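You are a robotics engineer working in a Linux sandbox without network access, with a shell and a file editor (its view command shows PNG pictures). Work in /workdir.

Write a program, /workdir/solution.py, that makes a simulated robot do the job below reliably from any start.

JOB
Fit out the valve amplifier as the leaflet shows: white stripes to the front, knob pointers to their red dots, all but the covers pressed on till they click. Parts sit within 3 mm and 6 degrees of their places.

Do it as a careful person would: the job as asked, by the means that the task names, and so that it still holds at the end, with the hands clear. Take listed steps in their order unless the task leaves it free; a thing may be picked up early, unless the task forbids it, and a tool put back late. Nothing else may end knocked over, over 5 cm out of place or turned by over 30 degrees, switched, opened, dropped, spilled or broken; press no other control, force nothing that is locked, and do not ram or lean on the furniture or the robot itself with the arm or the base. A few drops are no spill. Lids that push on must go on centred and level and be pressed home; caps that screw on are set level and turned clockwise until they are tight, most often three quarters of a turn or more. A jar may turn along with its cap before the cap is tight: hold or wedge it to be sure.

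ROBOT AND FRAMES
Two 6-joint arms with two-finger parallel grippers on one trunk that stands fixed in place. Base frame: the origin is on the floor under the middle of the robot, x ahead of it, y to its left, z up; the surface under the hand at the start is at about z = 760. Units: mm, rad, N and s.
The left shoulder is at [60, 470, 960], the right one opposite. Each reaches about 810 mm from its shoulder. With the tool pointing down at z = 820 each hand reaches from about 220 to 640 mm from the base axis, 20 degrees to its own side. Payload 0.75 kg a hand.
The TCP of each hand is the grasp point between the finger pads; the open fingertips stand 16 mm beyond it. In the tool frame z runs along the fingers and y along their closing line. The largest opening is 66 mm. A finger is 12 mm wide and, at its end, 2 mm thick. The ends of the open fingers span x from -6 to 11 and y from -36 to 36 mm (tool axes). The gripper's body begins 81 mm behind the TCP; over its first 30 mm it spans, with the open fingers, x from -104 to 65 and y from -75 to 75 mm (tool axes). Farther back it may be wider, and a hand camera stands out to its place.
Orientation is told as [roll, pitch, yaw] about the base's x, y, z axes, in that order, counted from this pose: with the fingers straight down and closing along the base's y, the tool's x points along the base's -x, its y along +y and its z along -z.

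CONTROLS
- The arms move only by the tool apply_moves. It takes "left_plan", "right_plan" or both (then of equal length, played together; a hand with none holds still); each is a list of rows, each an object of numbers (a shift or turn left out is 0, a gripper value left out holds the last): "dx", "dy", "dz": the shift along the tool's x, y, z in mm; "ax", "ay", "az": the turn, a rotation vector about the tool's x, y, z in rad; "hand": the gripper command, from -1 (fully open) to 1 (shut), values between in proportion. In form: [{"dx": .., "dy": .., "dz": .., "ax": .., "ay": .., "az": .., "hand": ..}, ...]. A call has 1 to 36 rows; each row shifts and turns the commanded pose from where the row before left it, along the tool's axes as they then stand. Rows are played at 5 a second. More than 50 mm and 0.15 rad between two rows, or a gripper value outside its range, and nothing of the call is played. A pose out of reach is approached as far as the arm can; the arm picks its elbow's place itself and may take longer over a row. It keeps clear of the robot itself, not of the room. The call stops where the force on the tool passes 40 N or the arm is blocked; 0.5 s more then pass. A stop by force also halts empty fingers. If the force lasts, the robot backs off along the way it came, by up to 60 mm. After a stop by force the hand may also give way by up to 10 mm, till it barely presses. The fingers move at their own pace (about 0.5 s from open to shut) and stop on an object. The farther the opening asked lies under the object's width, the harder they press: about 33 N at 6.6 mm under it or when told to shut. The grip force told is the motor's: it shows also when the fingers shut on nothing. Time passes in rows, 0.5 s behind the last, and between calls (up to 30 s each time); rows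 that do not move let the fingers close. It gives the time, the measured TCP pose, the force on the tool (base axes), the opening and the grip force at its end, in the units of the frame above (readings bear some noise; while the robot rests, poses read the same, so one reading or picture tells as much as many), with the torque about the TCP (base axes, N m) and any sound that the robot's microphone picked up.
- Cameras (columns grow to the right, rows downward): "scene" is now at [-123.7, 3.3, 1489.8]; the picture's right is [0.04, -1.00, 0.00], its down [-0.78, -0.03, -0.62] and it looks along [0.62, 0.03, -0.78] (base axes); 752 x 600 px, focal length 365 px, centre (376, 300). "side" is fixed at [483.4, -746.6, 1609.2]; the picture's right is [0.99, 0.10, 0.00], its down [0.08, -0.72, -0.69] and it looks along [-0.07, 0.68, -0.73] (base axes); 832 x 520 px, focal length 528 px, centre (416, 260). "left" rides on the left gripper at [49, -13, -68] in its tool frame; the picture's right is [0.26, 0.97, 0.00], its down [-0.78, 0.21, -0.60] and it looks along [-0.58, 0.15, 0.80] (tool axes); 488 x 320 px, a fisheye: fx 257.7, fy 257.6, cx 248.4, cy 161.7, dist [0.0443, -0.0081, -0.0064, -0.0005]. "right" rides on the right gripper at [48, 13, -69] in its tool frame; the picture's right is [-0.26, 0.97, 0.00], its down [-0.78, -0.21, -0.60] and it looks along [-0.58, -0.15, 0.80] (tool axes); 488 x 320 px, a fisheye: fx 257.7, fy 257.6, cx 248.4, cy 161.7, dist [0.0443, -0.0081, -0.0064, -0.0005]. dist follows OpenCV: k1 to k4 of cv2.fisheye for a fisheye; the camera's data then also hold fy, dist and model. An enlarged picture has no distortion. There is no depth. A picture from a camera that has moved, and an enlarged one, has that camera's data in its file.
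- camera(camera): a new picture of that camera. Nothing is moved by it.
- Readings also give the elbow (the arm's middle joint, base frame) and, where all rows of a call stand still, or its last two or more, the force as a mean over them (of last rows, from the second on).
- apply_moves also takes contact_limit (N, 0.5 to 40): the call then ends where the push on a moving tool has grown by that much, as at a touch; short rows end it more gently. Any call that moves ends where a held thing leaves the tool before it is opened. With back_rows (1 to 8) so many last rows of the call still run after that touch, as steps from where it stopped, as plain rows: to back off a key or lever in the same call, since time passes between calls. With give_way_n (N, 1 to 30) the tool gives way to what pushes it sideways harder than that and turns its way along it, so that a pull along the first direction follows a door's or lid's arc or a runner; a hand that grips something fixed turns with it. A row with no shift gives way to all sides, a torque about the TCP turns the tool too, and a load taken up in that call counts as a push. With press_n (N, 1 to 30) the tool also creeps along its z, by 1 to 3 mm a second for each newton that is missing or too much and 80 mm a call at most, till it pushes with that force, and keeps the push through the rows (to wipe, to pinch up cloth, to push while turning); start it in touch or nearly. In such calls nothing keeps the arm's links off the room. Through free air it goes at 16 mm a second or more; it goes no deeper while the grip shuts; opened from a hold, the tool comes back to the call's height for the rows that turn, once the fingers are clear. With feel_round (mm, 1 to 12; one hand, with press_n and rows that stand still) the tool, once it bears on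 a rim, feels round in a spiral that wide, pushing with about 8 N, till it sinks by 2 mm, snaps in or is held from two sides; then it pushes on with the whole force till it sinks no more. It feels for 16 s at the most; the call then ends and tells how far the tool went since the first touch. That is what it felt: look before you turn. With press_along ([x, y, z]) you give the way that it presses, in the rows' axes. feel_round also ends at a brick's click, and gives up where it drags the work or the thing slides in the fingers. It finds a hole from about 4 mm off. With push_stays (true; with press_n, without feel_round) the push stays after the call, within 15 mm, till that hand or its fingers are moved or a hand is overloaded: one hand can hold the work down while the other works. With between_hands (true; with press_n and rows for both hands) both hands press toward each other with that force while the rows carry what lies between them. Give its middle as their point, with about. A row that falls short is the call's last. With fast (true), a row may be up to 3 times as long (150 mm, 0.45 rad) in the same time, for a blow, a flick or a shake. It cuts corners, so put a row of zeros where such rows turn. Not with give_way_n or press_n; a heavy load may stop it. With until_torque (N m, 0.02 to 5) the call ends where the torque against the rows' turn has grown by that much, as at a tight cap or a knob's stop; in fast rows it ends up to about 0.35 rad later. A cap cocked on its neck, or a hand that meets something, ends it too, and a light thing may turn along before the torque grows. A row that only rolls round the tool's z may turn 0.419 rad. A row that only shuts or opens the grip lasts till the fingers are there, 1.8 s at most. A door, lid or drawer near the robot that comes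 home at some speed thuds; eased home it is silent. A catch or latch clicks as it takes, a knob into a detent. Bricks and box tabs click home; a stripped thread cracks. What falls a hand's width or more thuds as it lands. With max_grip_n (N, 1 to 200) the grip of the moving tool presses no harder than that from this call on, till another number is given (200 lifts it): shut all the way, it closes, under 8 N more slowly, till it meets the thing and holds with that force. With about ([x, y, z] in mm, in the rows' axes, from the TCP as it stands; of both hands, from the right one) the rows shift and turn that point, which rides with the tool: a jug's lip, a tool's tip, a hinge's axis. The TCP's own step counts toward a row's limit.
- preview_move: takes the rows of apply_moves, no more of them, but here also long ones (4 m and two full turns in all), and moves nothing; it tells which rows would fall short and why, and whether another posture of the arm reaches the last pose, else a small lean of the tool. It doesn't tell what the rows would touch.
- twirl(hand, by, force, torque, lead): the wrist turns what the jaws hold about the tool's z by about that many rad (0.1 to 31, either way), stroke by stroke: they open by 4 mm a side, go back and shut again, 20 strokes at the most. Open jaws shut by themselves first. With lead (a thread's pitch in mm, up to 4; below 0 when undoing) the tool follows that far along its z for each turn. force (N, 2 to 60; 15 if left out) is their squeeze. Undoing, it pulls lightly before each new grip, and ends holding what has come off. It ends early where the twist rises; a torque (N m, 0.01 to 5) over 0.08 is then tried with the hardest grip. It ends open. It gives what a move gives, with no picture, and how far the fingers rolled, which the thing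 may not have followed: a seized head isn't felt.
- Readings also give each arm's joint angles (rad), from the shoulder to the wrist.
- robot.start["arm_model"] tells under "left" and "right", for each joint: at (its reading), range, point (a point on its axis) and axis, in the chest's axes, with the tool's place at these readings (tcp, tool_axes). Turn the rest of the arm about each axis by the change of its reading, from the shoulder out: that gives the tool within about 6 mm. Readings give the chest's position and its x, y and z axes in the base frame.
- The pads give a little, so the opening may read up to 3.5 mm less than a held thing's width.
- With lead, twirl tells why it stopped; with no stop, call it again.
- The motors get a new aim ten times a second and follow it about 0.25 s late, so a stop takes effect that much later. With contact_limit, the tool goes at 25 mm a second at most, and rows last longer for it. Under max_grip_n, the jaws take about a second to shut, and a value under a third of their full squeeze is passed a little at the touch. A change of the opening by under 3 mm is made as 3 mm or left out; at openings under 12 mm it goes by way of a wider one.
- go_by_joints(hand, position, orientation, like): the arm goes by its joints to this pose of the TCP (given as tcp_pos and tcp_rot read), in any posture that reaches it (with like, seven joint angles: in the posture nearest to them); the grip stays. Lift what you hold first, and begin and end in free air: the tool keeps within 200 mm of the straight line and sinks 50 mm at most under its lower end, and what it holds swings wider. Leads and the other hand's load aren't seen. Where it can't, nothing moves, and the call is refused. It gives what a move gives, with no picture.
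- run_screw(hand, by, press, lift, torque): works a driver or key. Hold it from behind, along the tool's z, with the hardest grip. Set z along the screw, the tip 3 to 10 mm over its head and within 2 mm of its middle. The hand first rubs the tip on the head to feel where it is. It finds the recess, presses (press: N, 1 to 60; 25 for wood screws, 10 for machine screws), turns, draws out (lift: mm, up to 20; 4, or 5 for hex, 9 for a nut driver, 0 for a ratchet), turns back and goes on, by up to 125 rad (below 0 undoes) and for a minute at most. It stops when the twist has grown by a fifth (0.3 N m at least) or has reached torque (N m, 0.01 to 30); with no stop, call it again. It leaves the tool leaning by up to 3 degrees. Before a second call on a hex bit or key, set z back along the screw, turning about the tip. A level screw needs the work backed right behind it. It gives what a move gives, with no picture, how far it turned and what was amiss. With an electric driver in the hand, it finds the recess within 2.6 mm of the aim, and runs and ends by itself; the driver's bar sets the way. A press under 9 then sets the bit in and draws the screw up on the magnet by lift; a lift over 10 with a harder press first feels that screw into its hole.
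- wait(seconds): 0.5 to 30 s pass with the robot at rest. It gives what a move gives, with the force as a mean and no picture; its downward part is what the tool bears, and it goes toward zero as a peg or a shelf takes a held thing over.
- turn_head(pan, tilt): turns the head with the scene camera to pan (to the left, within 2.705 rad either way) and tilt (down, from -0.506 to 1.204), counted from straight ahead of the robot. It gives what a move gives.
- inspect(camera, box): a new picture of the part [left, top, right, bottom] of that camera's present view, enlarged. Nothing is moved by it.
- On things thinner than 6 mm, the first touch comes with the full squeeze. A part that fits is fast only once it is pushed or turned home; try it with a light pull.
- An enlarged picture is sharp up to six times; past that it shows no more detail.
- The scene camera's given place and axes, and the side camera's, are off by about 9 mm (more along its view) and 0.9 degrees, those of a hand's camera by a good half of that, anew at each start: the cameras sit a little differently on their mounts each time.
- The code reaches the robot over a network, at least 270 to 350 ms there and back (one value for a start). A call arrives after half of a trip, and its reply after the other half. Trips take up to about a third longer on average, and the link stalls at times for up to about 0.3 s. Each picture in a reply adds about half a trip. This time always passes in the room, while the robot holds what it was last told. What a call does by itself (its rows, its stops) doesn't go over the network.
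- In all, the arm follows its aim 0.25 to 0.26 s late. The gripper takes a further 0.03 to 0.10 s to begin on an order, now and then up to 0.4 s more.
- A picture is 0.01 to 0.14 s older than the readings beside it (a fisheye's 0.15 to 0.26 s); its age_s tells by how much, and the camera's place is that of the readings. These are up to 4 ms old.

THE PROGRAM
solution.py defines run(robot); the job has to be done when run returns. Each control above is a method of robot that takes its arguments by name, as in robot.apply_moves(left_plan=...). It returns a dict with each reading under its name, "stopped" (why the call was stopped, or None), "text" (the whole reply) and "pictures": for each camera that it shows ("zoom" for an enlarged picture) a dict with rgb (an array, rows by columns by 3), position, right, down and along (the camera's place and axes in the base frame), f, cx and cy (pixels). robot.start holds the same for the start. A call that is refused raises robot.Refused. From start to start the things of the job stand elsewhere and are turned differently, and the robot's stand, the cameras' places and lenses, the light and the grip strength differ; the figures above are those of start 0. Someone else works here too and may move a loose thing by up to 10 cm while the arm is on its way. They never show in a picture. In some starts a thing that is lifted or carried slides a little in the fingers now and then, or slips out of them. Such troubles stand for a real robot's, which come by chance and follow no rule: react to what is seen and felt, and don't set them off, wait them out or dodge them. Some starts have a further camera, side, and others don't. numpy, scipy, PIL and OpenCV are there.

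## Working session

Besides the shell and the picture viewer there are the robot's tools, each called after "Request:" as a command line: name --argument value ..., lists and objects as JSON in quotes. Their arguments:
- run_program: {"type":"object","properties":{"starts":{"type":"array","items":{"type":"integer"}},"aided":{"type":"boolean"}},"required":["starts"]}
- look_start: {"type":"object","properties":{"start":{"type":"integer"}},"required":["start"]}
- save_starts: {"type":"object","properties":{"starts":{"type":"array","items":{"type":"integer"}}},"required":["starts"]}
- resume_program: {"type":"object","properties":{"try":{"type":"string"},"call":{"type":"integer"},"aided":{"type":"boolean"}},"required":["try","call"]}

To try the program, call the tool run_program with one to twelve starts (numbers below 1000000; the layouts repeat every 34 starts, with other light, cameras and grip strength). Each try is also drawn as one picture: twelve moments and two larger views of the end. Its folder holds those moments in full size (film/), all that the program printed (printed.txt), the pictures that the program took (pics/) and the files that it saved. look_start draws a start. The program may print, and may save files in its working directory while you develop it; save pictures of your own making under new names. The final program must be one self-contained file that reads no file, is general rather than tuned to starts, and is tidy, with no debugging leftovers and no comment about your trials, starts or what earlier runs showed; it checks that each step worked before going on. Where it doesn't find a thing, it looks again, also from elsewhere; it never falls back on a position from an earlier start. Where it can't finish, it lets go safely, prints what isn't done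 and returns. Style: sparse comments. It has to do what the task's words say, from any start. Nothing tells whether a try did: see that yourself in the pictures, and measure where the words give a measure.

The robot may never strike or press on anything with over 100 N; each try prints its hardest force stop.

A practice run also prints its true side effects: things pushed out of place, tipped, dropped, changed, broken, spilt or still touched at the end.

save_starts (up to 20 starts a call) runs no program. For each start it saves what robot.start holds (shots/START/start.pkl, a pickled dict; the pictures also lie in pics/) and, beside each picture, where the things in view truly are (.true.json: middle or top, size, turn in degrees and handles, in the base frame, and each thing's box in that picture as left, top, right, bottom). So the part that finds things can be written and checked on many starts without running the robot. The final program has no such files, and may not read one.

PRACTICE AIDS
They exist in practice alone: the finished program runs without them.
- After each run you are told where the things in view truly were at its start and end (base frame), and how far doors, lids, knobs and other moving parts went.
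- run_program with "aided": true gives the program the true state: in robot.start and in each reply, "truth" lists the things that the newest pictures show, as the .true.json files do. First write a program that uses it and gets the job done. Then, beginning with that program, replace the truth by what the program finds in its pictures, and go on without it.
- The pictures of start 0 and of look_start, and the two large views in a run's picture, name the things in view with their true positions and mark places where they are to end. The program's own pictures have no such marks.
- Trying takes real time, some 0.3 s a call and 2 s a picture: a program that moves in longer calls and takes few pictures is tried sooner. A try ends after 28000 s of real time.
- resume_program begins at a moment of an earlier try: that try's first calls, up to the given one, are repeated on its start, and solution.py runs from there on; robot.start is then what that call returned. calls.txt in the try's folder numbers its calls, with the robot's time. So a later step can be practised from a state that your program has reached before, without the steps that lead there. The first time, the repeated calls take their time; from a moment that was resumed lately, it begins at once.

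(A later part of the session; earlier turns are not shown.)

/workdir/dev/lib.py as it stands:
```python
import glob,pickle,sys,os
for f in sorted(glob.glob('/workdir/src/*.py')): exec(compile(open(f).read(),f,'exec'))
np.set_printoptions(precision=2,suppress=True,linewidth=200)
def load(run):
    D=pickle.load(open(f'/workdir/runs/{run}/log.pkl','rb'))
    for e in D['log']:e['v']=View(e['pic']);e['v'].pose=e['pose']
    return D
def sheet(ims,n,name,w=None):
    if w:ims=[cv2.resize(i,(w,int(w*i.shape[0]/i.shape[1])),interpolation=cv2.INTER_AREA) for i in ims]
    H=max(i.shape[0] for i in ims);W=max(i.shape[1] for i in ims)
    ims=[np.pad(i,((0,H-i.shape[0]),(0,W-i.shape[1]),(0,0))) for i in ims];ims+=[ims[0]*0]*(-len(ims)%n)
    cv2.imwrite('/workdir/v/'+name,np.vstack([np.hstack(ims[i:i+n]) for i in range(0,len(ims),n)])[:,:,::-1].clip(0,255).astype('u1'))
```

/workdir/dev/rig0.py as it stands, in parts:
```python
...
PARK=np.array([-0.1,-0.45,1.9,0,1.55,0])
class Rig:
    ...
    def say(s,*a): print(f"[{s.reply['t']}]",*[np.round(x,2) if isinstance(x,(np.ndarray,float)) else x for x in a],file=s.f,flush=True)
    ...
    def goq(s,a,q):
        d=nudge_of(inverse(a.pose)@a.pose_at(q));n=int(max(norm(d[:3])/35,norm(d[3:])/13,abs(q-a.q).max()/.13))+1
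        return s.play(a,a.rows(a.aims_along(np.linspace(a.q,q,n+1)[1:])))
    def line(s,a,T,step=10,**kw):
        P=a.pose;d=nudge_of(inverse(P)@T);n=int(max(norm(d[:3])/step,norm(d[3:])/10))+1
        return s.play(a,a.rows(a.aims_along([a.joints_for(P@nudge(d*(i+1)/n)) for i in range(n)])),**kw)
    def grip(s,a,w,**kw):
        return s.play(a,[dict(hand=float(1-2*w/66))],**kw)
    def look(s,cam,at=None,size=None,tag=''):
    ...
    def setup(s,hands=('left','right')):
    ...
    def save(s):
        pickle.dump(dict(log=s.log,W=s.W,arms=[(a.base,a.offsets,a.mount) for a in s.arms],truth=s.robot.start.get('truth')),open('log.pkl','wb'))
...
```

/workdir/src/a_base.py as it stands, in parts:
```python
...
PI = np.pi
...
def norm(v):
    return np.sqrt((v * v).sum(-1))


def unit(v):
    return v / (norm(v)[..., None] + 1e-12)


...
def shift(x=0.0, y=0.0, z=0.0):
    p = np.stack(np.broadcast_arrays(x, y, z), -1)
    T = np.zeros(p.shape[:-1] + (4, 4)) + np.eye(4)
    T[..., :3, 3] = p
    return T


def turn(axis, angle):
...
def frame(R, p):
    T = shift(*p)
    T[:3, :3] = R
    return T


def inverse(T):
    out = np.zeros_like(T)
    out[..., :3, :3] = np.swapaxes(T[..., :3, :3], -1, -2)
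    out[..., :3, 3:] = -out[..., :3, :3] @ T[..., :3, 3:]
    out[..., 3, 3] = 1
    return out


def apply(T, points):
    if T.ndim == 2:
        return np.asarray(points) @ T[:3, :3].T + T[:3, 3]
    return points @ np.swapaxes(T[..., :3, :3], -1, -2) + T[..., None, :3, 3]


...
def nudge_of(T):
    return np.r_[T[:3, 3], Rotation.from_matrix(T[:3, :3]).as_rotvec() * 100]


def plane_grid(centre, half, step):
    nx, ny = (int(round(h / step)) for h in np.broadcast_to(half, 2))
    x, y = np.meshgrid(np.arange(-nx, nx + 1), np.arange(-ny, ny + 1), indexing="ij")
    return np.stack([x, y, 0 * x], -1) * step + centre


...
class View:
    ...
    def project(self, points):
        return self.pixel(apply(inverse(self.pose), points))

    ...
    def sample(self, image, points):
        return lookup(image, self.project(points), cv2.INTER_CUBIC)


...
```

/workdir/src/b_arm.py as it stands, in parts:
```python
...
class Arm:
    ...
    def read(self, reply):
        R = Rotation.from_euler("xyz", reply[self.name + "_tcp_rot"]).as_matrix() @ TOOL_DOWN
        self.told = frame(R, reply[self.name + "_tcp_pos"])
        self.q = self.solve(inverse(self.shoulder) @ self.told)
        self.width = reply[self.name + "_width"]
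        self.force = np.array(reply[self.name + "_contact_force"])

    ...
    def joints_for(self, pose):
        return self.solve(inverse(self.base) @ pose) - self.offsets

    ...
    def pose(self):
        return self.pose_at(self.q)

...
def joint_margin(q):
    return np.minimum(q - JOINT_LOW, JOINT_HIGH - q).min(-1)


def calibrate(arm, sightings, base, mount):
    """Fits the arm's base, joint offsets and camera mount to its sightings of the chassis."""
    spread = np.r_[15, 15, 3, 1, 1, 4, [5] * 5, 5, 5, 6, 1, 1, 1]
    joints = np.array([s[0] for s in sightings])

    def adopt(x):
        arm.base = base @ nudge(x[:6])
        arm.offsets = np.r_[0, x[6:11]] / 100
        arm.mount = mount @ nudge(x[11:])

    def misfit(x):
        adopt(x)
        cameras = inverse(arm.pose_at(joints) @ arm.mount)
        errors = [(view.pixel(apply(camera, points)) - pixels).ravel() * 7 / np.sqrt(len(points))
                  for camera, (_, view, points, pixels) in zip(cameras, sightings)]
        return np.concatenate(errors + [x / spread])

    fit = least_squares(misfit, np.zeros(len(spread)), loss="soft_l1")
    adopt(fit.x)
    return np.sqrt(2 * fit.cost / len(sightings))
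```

View /workdir/v/g3.png

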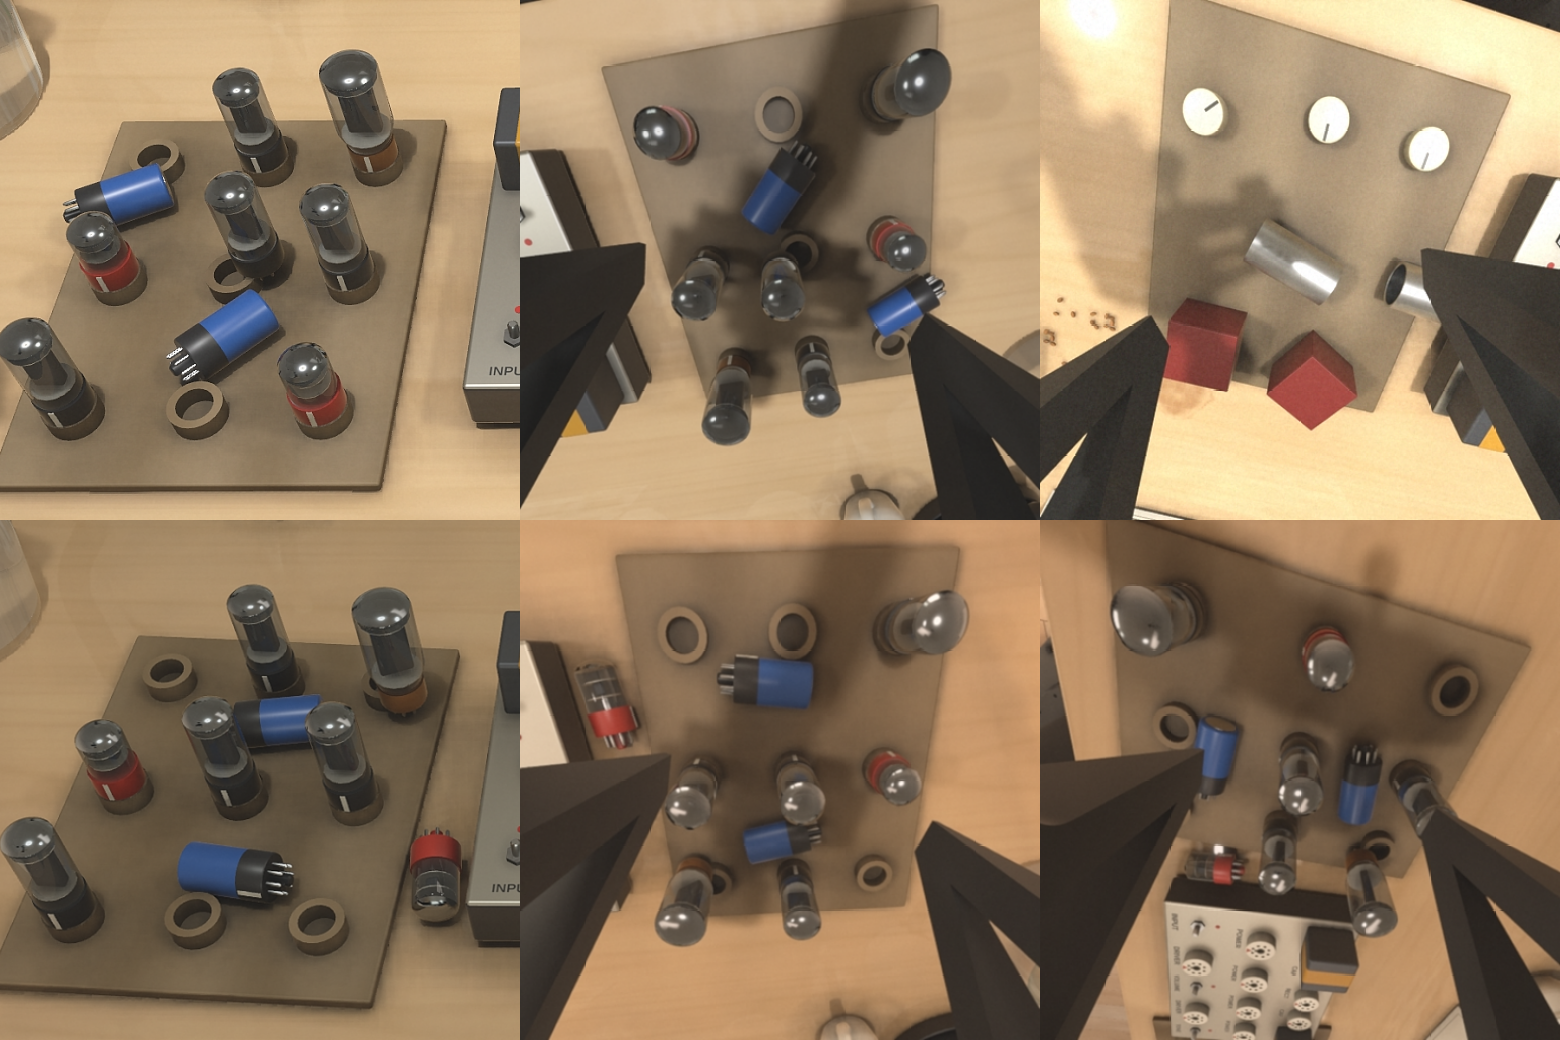

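```bash
cd /workdir; sed -i 's/spread = np.r_\[15, 15, 3, 1, 1, 4, \[5\] \* 5/spread = np.r_[30, 30, 2, 0.6, 0.6, 5, 2, 2, 8, 5, 8/' src/b_arm.py
cat >> dev/rig0.py <<'E'
def truthW(s):
    a=np.array([x.base[:2,3] for x in s.arms])@[1,1j];b=np.array([x.shoulder[:2,3] for x in s.arms])@[1,1j]
    k=(a[0]-a[1])/(b[0]-b[1]);k/=abs(k);o=a.mean()-k*b.mean()
    return shift(o.real,o.imag,-760)@turn(2,np.angle(k))
def settle(s,a,T,tol=.7,n=4,tip=np.zeros(3)):
    for i in range(n):
        d=apply(a.pose,tip)-apply(T,tip)
        if norm(d*[1,1,.4])<tol:break
        s.line(a,T)
    s.say('settled',i,d)
E
cat > dev/e4.py <<'E'
def run(robot):
    s=Rig(robot)
    try:
        s.setup();W=truthW(s);s.say('W',nudge_of(inverse(W)))
        s.look('scene');th=s.log[-1]['truth'];done=set()
        has=any(t['name']=='valve shield' and t['tilt']<3 for t in th)
        for t in th:
            if t['tilt']>3 or t['name'] in done or (t['name'] in('capacitor','driver valve','rectifier valve'))==has:continue
            done.add(t['name']);a=s.left if t['centre'][1]>50 else s.right
            c=apply(W,t['centre']);H=t['size'][2];top=c[2]+H/2;w=t['size'][0]
            depth=0 if H>80 else 0
            tipd={'amplifier knob':13,'transformer cover':25}.get(t['name'],28)
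            T=shift(c[0],c[1],top-tipd+16)@turn(2,np.radians(t['yaw']+90))@turn(1,PI)@shift(-3)
            s.goq(a,a.joints_for(shift(z=110)@T));s.grip(a,min(66,w+14));s.line(a,shift(z=40)@T,20);settle(s,a,shift(z=40)@T)
            s.look(a.name,c+Z*H*.2,110,'pre '+t['name'])
            s.line(a,T);s.say('at',nudge_of(inverse(T)@a.pose));r=s.grip(a,0);s.say(t['name'],a.width,r[a.name+'_finger_force'])
            hold=inverse(a.pose)@shift(*c)
            s.line(a,shift(z=130)@T,20);s.look(a.name,(a.pose@hold)[:3,3],90,'held '+t['name'])
            cam=s.lens['scene'].pose[:3,3];p=np.array([-120,0,330.]);d=unit(cam-p)
            z=unit(np.cross(d,X));z*=-np.sign(z[1])*a.side
            for zz in(z,unit(z+d*1.2)):
                x=unit(np.cross(d,zz));P=frame(np.c_[x,np.cross(zz,x),zz],p);q=a.joints_for(P)
                if abs(q[5])>1.6:q[5]-=PI*np.sign(q[5])
                s.say('show',q)
                if joint_margin(q)<-.05:continue
                s.goq(a,q);s.look('scene',(a.pose@hold)[:3,3],110,'show '+t['name']);s.log[-1]['part']=a.pose@hold
            s.goq(a,a.joints_for(shift(z=130)@T));s.line(a,shift(z=20)@T,20);settle(s,a,shift(z=18)@T);s.line(a,shift(z=1)@T,4);s.grip(a,min(66,w+14));s.line(a,shift(z=110)@T,20)
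            s.goq(a,PARK)
    finally:s.save()
E
cat src/a_base.py src/b_arm.py dev/rig0.py dev/e4.py > solution.py
```

```text
(no output)
```

Request:
run_program --starts '[11,17]' --aided true

```text
start 11: the program ran to its end; ended at 272 s after 142 calls; force stops 0; side effects: none; picture: runs/009_start11/film.png
truly, at the start (base frame, mm): transformer cover middle [483.0, -158.0, 792.0], turned -95.0 degrees; transformer cover middle [473.0, -268.0, 792.0], turned -95.0 degrees; power valve middle [280.0, 447.0, 811.0], turned -90.0 degrees; power valve middle [388.0, 344.0, 782.0], turned -75.0 degrees; power valve middle [375.0, 303.0, 811.0], turned -90.0 degrees; power valve middle [470.0, 374.0, 811.0], turned -90.0 degrees; driver valve middle [280.0, 303.0, 799.0], turned -90.0 degrees; driver valve middle [375.0, 447.0, 799.0], turned -90.0 degrees; rectifier valve middle [470.0, 302.0, 817.0], turned -90.0 degrees; capacitor middle [295.0, 335.0, 783.0], turned -85.0 degrees; capacitor middle [503.0, 448.0, 783.0], turned -7.0 degrees; valve shield middle [361.0, -174.0, 786.0], turned -109.0 degrees; valve shield middle [382.0, -275.0, 802.0], turned -95.0 degrees; amplifier knob middle [300.0, -127.0, 776.0], turned -95.0 degrees; amplifier knob middle [294.0, -197.0, 776.0], turned -95.0 degrees; amplifier knob middle [288.0, -267.0, 776.0], turned -95.0 degrees
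truly, at the end (base frame, mm): transformer cover middle [496.0, -134.0, 792.0], turned -94.0 degrees; transformer cover middle [474.0, -267.0, 792.0], turned -95.0 degrees; power valve middle [212.0, 494.0, 774.0], turned 124.0 degrees; power valve middle [387.0, 344.0, 783.0], turned -75.0 degrees; power valve middle [375.0, 303.0, 811.0], turned -90.0 degrees; power valve middle [470.0, 375.0, 811.0], turned -90.0 degrees; driver valve middle [280.0, 303.0, 799.0], turned -90.0 degrees; driver valve middle [375.0, 447.0, 799.0], turned -90.0 degrees; rectifier valve middle [470.0, 303.0, 817.0], turned -90.0 degrees; capacitor middle [295.0, 335.0, 783.0], turned -85.0 degrees; capacitor middle [503.0, 448.0, 783.0], turned -7.0 degrees; valve shield middle [359.0, -172.0, 787.0], turned 153.0 degrees; valve shield middle [386.0, -274.0, 802.0], turned -91.0 degrees; amplifier knob middle [299.0, -127.0, 776.0], turned -95.0 degrees; amplifier knob middle [295.0, -196.0, 776.0], turned -95.0 degrees; amplifier knob middle [289.0, -266.0, 776.0], turned -95.0 degrees

start 17: the program ran to its end; ended at 197 s after 117 calls; force stops 0; side effects: none; picture: runs/009_start17/film.png
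truly, at the start (base frame, mm): transformer cover middle [524.0, -114.0, 792.0], turned -89.0 degrees; transformer cover middle [525.0, -224.0, 792.0], turned -89.0 degrees; power valve middle [341.0, 487.0, 811.0], turned -88.0 degrees; power valve middle [439.0, 418.0, 811.0], turned -88.0 degrees; power valve middle [423.0, 317.0, 783.0], turned -5.0 degrees; power valve middle [534.0, 421.0, 811.0], turned -88.0 degrees; driver valve middle [346.0, 343.0, 799.0], turned -88.0 degrees; driver valve middle [436.0, 490.0, 799.0], turned -88.0 degrees; rectifier valve middle [536.0, 349.0, 817.0], turned -88.0 degrees; capacitor middle [344.0, 415.0, 801.0], turned -88.0 degrees; capacitor middle [531.0, 493.0, 801.0], turned -88.0 degrees; valve shield middle [398.0, -151.0, 786.0], turned 69.0 degrees; valve shield middle [466.0, -205.0, 786.0], turned 65.0 degrees; amplifier knob middle [320.0, -84.0, 776.0], turned -6.0 degrees; amplifier knob middle [340.0, -171.0, 776.0], turned -89.0 degrees; amplifier knob middle [341.0, -241.0, 776.0], turned -89.0 degrees
truly, at the end (base frame, mm): transformer cover middle [524.0, -114.0, 792.0], turned -89.0 degrees; transformer cover middle [525.0, -224.0, 792.0], turned -89.0 degrees; power valve middle [341.0, 488.0, 811.0], turned -88.0 degrees; power valve middle [438.0, 418.0, 811.0], turned -88.0 degrees; power valve middle [422.0, 317.0, 783.0], turned -3.0 degrees; power valve middle [533.0, 421.0, 811.0], turned -88.0 degrees; driver valve middle [338.0, 347.0, 803.0], turned -93.0 degrees; driver valve middle [436.0, 490.0, 799.0], turned -88.0 degrees; rectifier valve middle [534.0, 349.0, 817.0], turned -88.0 degrees; capacitor middle [343.0, 415.0, 801.0], turned -88.0 degrees; capacitor middle [531.0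, 493.0, 801.0], turned -88.0 degrees; valve shield middle [398.0, -151.0, 786.0], turned 69.0 degrees; valve shield middle [466.0, -205.0, 786.0], turned 65.0 degrees; amplifier knob middle [320.0, -84.0, 776.0], turned -6.0 degrees; amplifier knob middle [340.0, -171.0, 776.0], turned -89.0 degrees; amplifier knob middle [341.0, -241.0, 776.0], turned -89.0 degrees
```

```bash
cd /workdir; grep -h -v -E 'left 0|right 0' runs/009_start{11,17}/notes.txt; cat > /tmp/a.py <<'E'
exec(open('dev/lib.py').read())
ims=[];im2=[];seen=set()
for s in(11,17):
    D=load(f'009_start{s}')
    for e in D['log']:
        v=e['v']
        if e['tag'].startswith('show'):
            P=e['part'];c=P[:3,3];d=unit(v.pose[:3,3]-c)
            if e['tag'] in seen:
                u,w=v.project(c).astype(int);im2.append(v.rgb[max(0,w-250):w+250,max(0,u-250):u+250]);continue
            seen.add(e['tag']);n=unit(np.cross(d,P[:3,2]));G=plane_grid(0,(52,30),1/6)
            im=v.sample(v.rgb,c-G[...,:1]*P[:3,2]+G[...,1:2]*n).clip(0,255).astype('u1').copy()
            for t in range(-50,51,5):
                cv2.line(im,(0,312-6*t),(30,312-6*t),(255,0,0));cv2.line(im,(330,312-6*t),(360,312-6*t),(255,0,0));cv2.putText(im,str(t),(32,316-6*t),0,.35,(255,0,0));cv2.line(im,(180+6*t,0),(180+6*t,12),(255,0,0))
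            ims.append(im)
sheet(ims,4,'p2.png');sheet(im2,4,'p3.png',380)
E
python3 /tmp/a.py
```

```text
[5.6] chassis (367.1345972241054+78.31237203852336j) 0.02
[5.6] scene 75 [ 0.94  3.13 -6.71  0.38 -0.03  0.17]
[5.6] side 73 [ 7.78  1.04 -6.88 -0.39 -1.56 -1.26]
[37.5] cal 3.7 [-29.29  -7.97  -1.53  -0.     0.94   2.32] [ 0.   -0.64 -0.4  -3.27 -1.63 -0.02] [ -0.84  -5.1  -10.56  -0.39  -0.14  -0.08]
[70.5] cal 4.69 [-4.9   3.17 -1.19  0.01  0.8   1.89] [ 0.   -0.04 -0.76 -3.93  2.66 -2.33] [ 2.8   0.93 13.15  1.1   0.94  0.45]
[74.9] W [386.23  72.17 760.     0.     0.    -0.86]
[85.8] settled 3 [-0.33  0.2  -3.73]
[88.1] at [ -3.51   2.32 -23.81  -1.75  -2.2    0.83]
[89.6] transformer cover 0.0 25.8
[91.8] show [1.04 0.31 1.86 2.5  0.89 1.39]
[97.4] show [ 0.95  0.87  1.21  2.33  1.75 -1.59]
[120.2] settled 3 [ 1.62 -0.16  5.49]
[137.5] settled 3 [-0.57  0.27  0.58]
[139.8] at [-0.09  0.69 -0.54  0.27 -0.19  0.66]
[141.1] power valve 26.8 33.4
[143.3] show [ 0.75 -0.13  2.19  1.81  0.85 -1.25]
[148.1] show [0.67 0.43 1.9  1.97 1.87 1.59]
[166.3] settled 3 [0.31 0.6  0.58]
[184.1] settled 3 [-1.38 -1.89 -1.15]
[186.2] at [ 0.65 -0.71 -1.07 -0.19 -0.02  0.16]
[188.0] valve shield 35.8 32.8
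[190.2] show [1.04 0.31 1.86 2.5  0.89 1.39]
[195.8] show [ 0.95  0.87  1.21  2.33  1.75 -1.59]
[216.5] settled 3 [ 0.84 -1.43 -0.29]
[234.7] settled 3 [0.58 2.02 1.08]
[237.0] at [-0.93 -0.32 -0.35 -0.25  0.07  0.22]
[238.2] amplifier knob 26.0 33.0
[240.5] show [1.04 0.31 1.86 2.5  0.89 1.39]
[246.1] show [ 0.95  0.87  1.21  2.33  1.75 -1.59]
[263.4] settled 0 [-0.32 -0.21  1.09]
[5.6] chassis (417.7682725779017+124.73917440095704j) -0.02
[5.6] scene 75 [-11.97   8.62  -4.38   1.02   1.41  -0.29]
[5.6] side 66 [-31.03  -2.03   1.15   0.22   1.69   1.4 ]
[36.7] cal 3.33 [-8.03  5.3   0.94 -0.02  0.5  -1.86] [ 0.   -0.76  0.46 -0.76 -1.17 -1.49] [-3.29  0.65  5.13  0.32 -1.07 -0.51]
[69.2] cal 2.63 [-30.78  10.99  -0.26   0.26   0.07  -2.63] [ 0.    0.09  0.39 -0.66 -2.29 -5.47] [ 1.72  0.46 -5.12 -0.26  0.01 -0.12]
[73.5] W [434.23 125.75 760.     0.     0.     0.45]
[83.2] settled 3 [ 1.45 -1.07  1.56]
[85.6] at [ 0.48 -0.38 -1.69  0.01 -0.53  0.23]
[86.8] driver valve 25.8 33.2
[89.1] show [ 0.55 -0.13  2.1   1.48  0.97 -1.07]
[92.8] show [ 0.48  0.41  1.83  1.76  1.89 -1.41]
[108.0] settled 3 [ 0.28 -0.59  1.23]
[126.5] settled 3 [-1.34 -0.38 -0.13]
[128.6] at [ 0.48  0.13 -0.72 -0.22  0.1  -0.24]
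[130.4] rectifier valve 33.8 32.8
[132.6] show [ 0.55 -0.13  2.1   1.48  0.97 -1.07]
[137.1] show [ 0.48  0.41  1.83  1.76  1.89 -1.41]
[152.3] settled 3 [-2.48  0.96 -2.92]
[165.6] settled 1 [ 0.35 -0.02  0.57]
[167.9] at [ 0.54 -0.31 -0.33  0.26 -0.94  0.24]
[169.6] capacitor 27.9 32.8
[171.8] show [ 0.55 -0.13  2.1   1.48  0.97 -1.07]
[175.5] show [ 0.48  0.41  1.83  1.76  1.89 -1.41]
[190.0] settled 3 [-1.79  1.48  0.44]
```

View /workdir/v/p2.png

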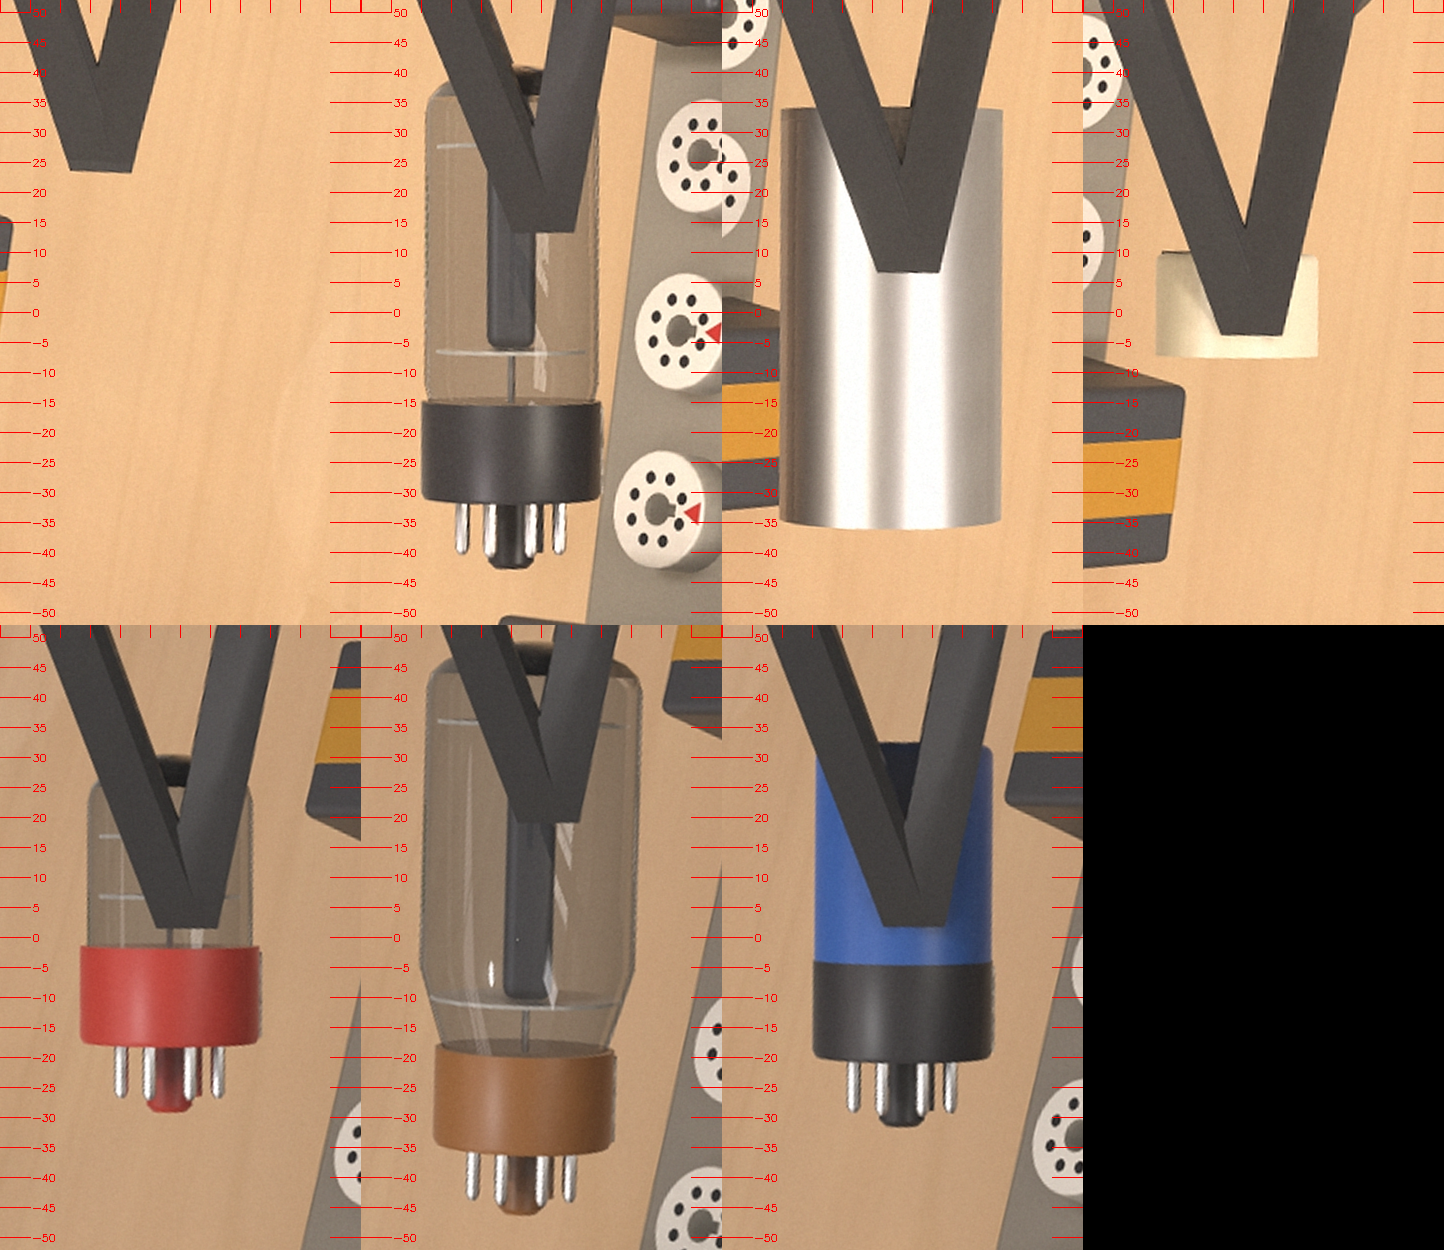

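View /workdir/v/p3.png

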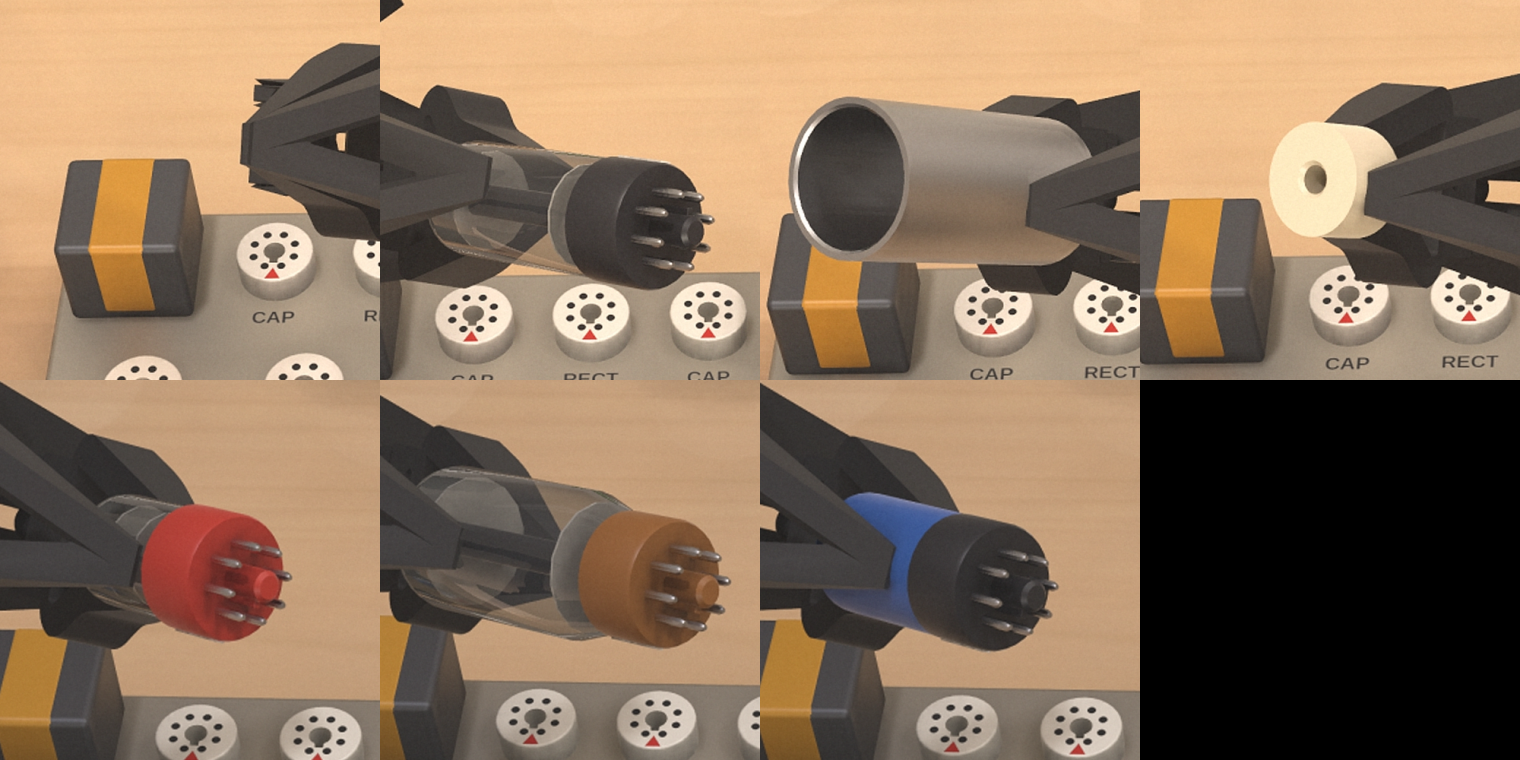

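```bash
cd /workdir && ls . src dev runs && cat src/a_base.py
```

```text
.:
dev
pics
runs
shots
solution.py
src
start0
v

dev:
e2.py
e3.py
e4.py
kin.py
lib.py
mk.sh
rig0.py
vis.py
x0.py

runs:
002_start1
004_start0
005_start0
005_start34
005_start68
006_start0
007_start0
008_start0
008_start4
008_start7
009_start11
009_start17

src:
a_base.py
b_arm.py
"""Fits out the valve amplifier.

Poses are 4x4 matrices in the amplifier's frame: the origin lies on the table under the
middle of the chassis, x points to its back, y to its left and z up. Units are mm and rad.
"""
import cv2
import numpy as np
from scipy import ndimage
from scipy.optimize import least_squares
from scipy.spatial.transform import Rotation

PI = np.pi
X, Y, Z = np.eye(3)


# ---------------------------------------------------------------- geometry

def norm(v):
    return np.sqrt((v * v).sum(-1))


def unit(v):
    return v / (norm(v)[..., None] + 1e-12)


def wrap(angle):
    return (angle + PI) % (2 * PI) - PI


def shift(x=0.0, y=0.0, z=0.0):
    p = np.stack(np.broadcast_arrays(x, y, z), -1)
    T = np.zeros(p.shape[:-1] + (4, 4)) + np.eye(4)
    T[..., :3, 3] = p
    return T


def turn(axis, angle):
    i, j = (axis + 1) % 3, (axis + 2) % 3
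    T = np.zeros(np.shape(angle) + (4, 4)) + np.eye(4)
    T[..., i, i] = T[..., j, j] = np.cos(angle)
    T[..., j, i] = np.sin(angle)
    T[..., i, j] = -T[..., j, i]
    return T


def frame(R, p):
    T = shift(*p)
    T[:3, :3] = R
    return T


def inverse(T):
    out = np.zeros_like(T)
    out[..., :3, :3] = np.swapaxes(T[..., :3, :3], -1, -2)
    out[..., :3, 3:] = -out[..., :3, :3] @ T[..., :3, 3:]
    out[..., 3, 3] = 1
    return out


def apply(T, points):
    if T.ndim == 2:
        return np.asarray(points) @ T[:3, :3].T + T[:3, 3]
    return points @ np.swapaxes(T[..., :3, :3], -1, -2) + T[..., None, :3, 3]


def nudge(x):
    """A small motion, given as three shifts (mm) and three turns (hundredths of a rad)."""
    return frame(Rotation.from_rotvec(np.asarray(x[3:6]) / 100).as_matrix(), x[:3])


def nudge_of(T):
    return np.r_[T[:3, 3], Rotation.from_matrix(T[:3, :3]).as_rotvec() * 100]


def plane_grid(centre, half, step):
    nx, ny = (int(round(h / step)) for h in np.broadcast_to(half, 2))
    x, y = np.meshgrid(np.arange(-nx, nx + 1), np.arange(-ny, ny + 1), indexing="ij")
    return np.stack([x, y, 0 * x], -1) * step + centre


def circle(angles):
    return np.stack([np.cos(angles), np.sin(angles), 0 * angles], -1)


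# ---------------------------------------------------------------- cameras

class View:
    """One picture with the pose of its camera."""

    def __init__(self, picture):
        self.rgb = picture["rgb"].astype(np.float32)
        self.green = np.ascontiguousarray(self.rgb[..., 1])
        u, _, v = np.linalg.svd(np.column_stack([picture[k] for k in ("right", "down", "along")]))
        self.told = frame(u @ v, picture["position"])
        self.pose = self.told
        self.focal = np.array([picture["f"], picture.get("fy", picture["f"])])
        self.centre = np.array([picture["cx"], picture["cy"]]) - 0.5
        self.dist = picture.get("dist")
        self.size = np.array(self.rgb.shape[1::-1])

    def stretch(self, angle):
        return np.polyval([*self.dist[::-1], 1], np.minimum(angle, 1.4) ** 2)

    def pixel(self, local):
        if self.dist is None:
            return local[..., :2] / np.maximum(local[..., 2:], 1e-3) * self.focal + self.centre
        radius = norm(local[..., :2]) + 1e-9
        angle = np.arctan2(radius, local[..., 2])
        return local[..., :2] * (angle * self.stretch(angle) / radius)[..., None] * self.focal + self.centre

    def project(self, points):
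        return self.pixel(apply(inverse(self.pose), points))

    def inside(self, uv, border=2):
        return ((uv > border) & (uv < self.size - 1 - border)).all(-1)

    def sample(self, image, points):
        return lookup(image, self.project(points), cv2.INTER_CUBIC)


def lookup(image, uv, method=cv2.INTER_LINEAR):
    flat = np.clip(uv, -9, 9999).astype(np.float32).reshape(-1, 2)
    block = np.pad(flat, ((0, -len(flat) % 256), (0, 0))).reshape(-1, 256, 2)
    values = cv2.remap(image, block, None, method)
    return values.reshape(-1, *image.shape[2:])[:len(flat)].reshape(uv.shape[:-1] + image.shape[2:])


# ---------------------------------------------------------------- the chassis

DECK_Z = 45.0
SOCKET_Z = 58.0
MAT_Z = 8.0
SOCKETS = np.array([[x, y, SOCKET_Z] for x, ys in ((67, (47, 0, -47)), (0, (93, 31, -31, -93)),
                                                   (-64, (53, -53))) for y in ys])
PIN_HOLES = 8.73 * circle(PI / 8 + np.arange(8) * PI / 4)
RED_DOTS = np.array([[-46.5, y, DECK_Z - 0.1] for y in (108, 0, -108)])


def socket_candidates(view, centre, half):
    step = 0.7
    grid = plane_grid(0, 10.6, step)
    holes = np.clip((norm(grid[:, :, None] - PIN_HOLES).min(2) - 1.5) / 1.5 + 0.5, 0, 1)
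    template = holes * (0.35 + 0.65 * np.clip((norm(grid) - 4.2) / 1.5 + 0.5, 0, 1))
    area = plane_grid(centre, half, step)
    score = cv2.matchTemplate(view.sample(view.green, area), template.astype(np.float32),
                              cv2.TM_CCOEFF_NORMED)
    i, j = np.nonzero((score == ndimage.maximum_filter(score, 21)) & (score > 0.5))
    best = np.argsort(-score[i, j])[:25]
    return area[i[best] + len(grid) // 2, j[best] + len(grid) // 2]


def match_sockets(found, slack):
    """Pairs sockets with found spots by the best similarity transform."""
    spots, model = found[:, :2] @ [1, 1j], SOCKETS[:, :2] @ [1, 1j]
    pairs = np.argwhere(abs(model[:, None] - spots) < slack)
    best, result = 2.2, None
    for i, a in pairs:
        for j, b in pairs[pairs[:, 0] > i]:
            scale = (spots[a] - spots[b]) / (model[i] - model[j])
            if abs(abs(scale) - 1) > 0.2 or abs(np.angle(scale)) > 0.6:
                continue
            gap = abs((model[:, None] - model[i]) * scale + spots[a] - spots)
            score = np.clip(1 - gap.min(1) / 12, 0, 1).sum() - abs(model[i] - spots[a]) / slack / 2
            if score > best:
                near = gap.min(1) < 9
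                best, result = score, (SOCKETS[near], found[gap.argmin(1)[near]])
    return result


def find_dot(view, point, radius, search):
    step = 0.25
    template = np.clip((norm(plane_grid(0, radius + 1.1, step)) - radius) / 0.9 + 0.5, 0, 1)
    patch = view.sample(view.green, plane_grid(point, radius + 1.1 + search, step))
    score = cv2.matchTemplate(patch, template.astype(np.float32), cv2.TM_CCOEFF_NORMED)
    i, j = np.unravel_index(score.argmax(), score.shape)
    last = len(score) - 1
    if score[i, j] < 0.8 or not (0 < i < last and 0 < j < last):
        return None
    fine = [(a - c) / 2 / min(a - 2 * b + c, -1e-9) for a, b, c in (score[i - 1:i + 2, j], score[i, j - 1:j + 2])]
    return view.project(point + step * np.array([i + fine[0] - last / 2, j + fine[1] - last / 2, 0]))


def resect(view, points, pixels):
    start = view.pose

    def misfit(x):
        return np.r_[(view.pixel(apply(inverse(start @ nudge(x)), points)) - pixels).ravel(), 0.01 * x]

    fit = least_squares(misfit, np.zeros(6), loss="soft_l1", f_scale=0.5)
    view.pose = start @ nudge(fit.x)
    return np.median(abs(fit.fun))


def locate_camera(view):
    """Corrects view.pose from the marks on the chassis; returns the marks and their pixels."""
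    match = match_sockets(socket_candidates(view, SOCKET_Z * Z, (130, 160)), 45)
    if match is None:
        return None
    resect(view, match[0], view.project(match[1]))
    for search in (2, 1):
        marks = []
        for socket in SOCKETS:
            holes = [(p, uv) for p in socket + PIN_HOLES if (uv := find_dot(view, p, 1.5, search)) is not None]
            marks += holes if len(holes) >= 6 else []
        marks += [(p, uv) for p in RED_DOTS if (uv := find_dot(view, p, 2.3, 2)) is not None]
        if len(marks) < 22:
            return None
        points, pixels = map(np.array, zip(*marks))
        error = resect(view, points, pixels)
    return (points, pixels) if error < 0.4 else None
```

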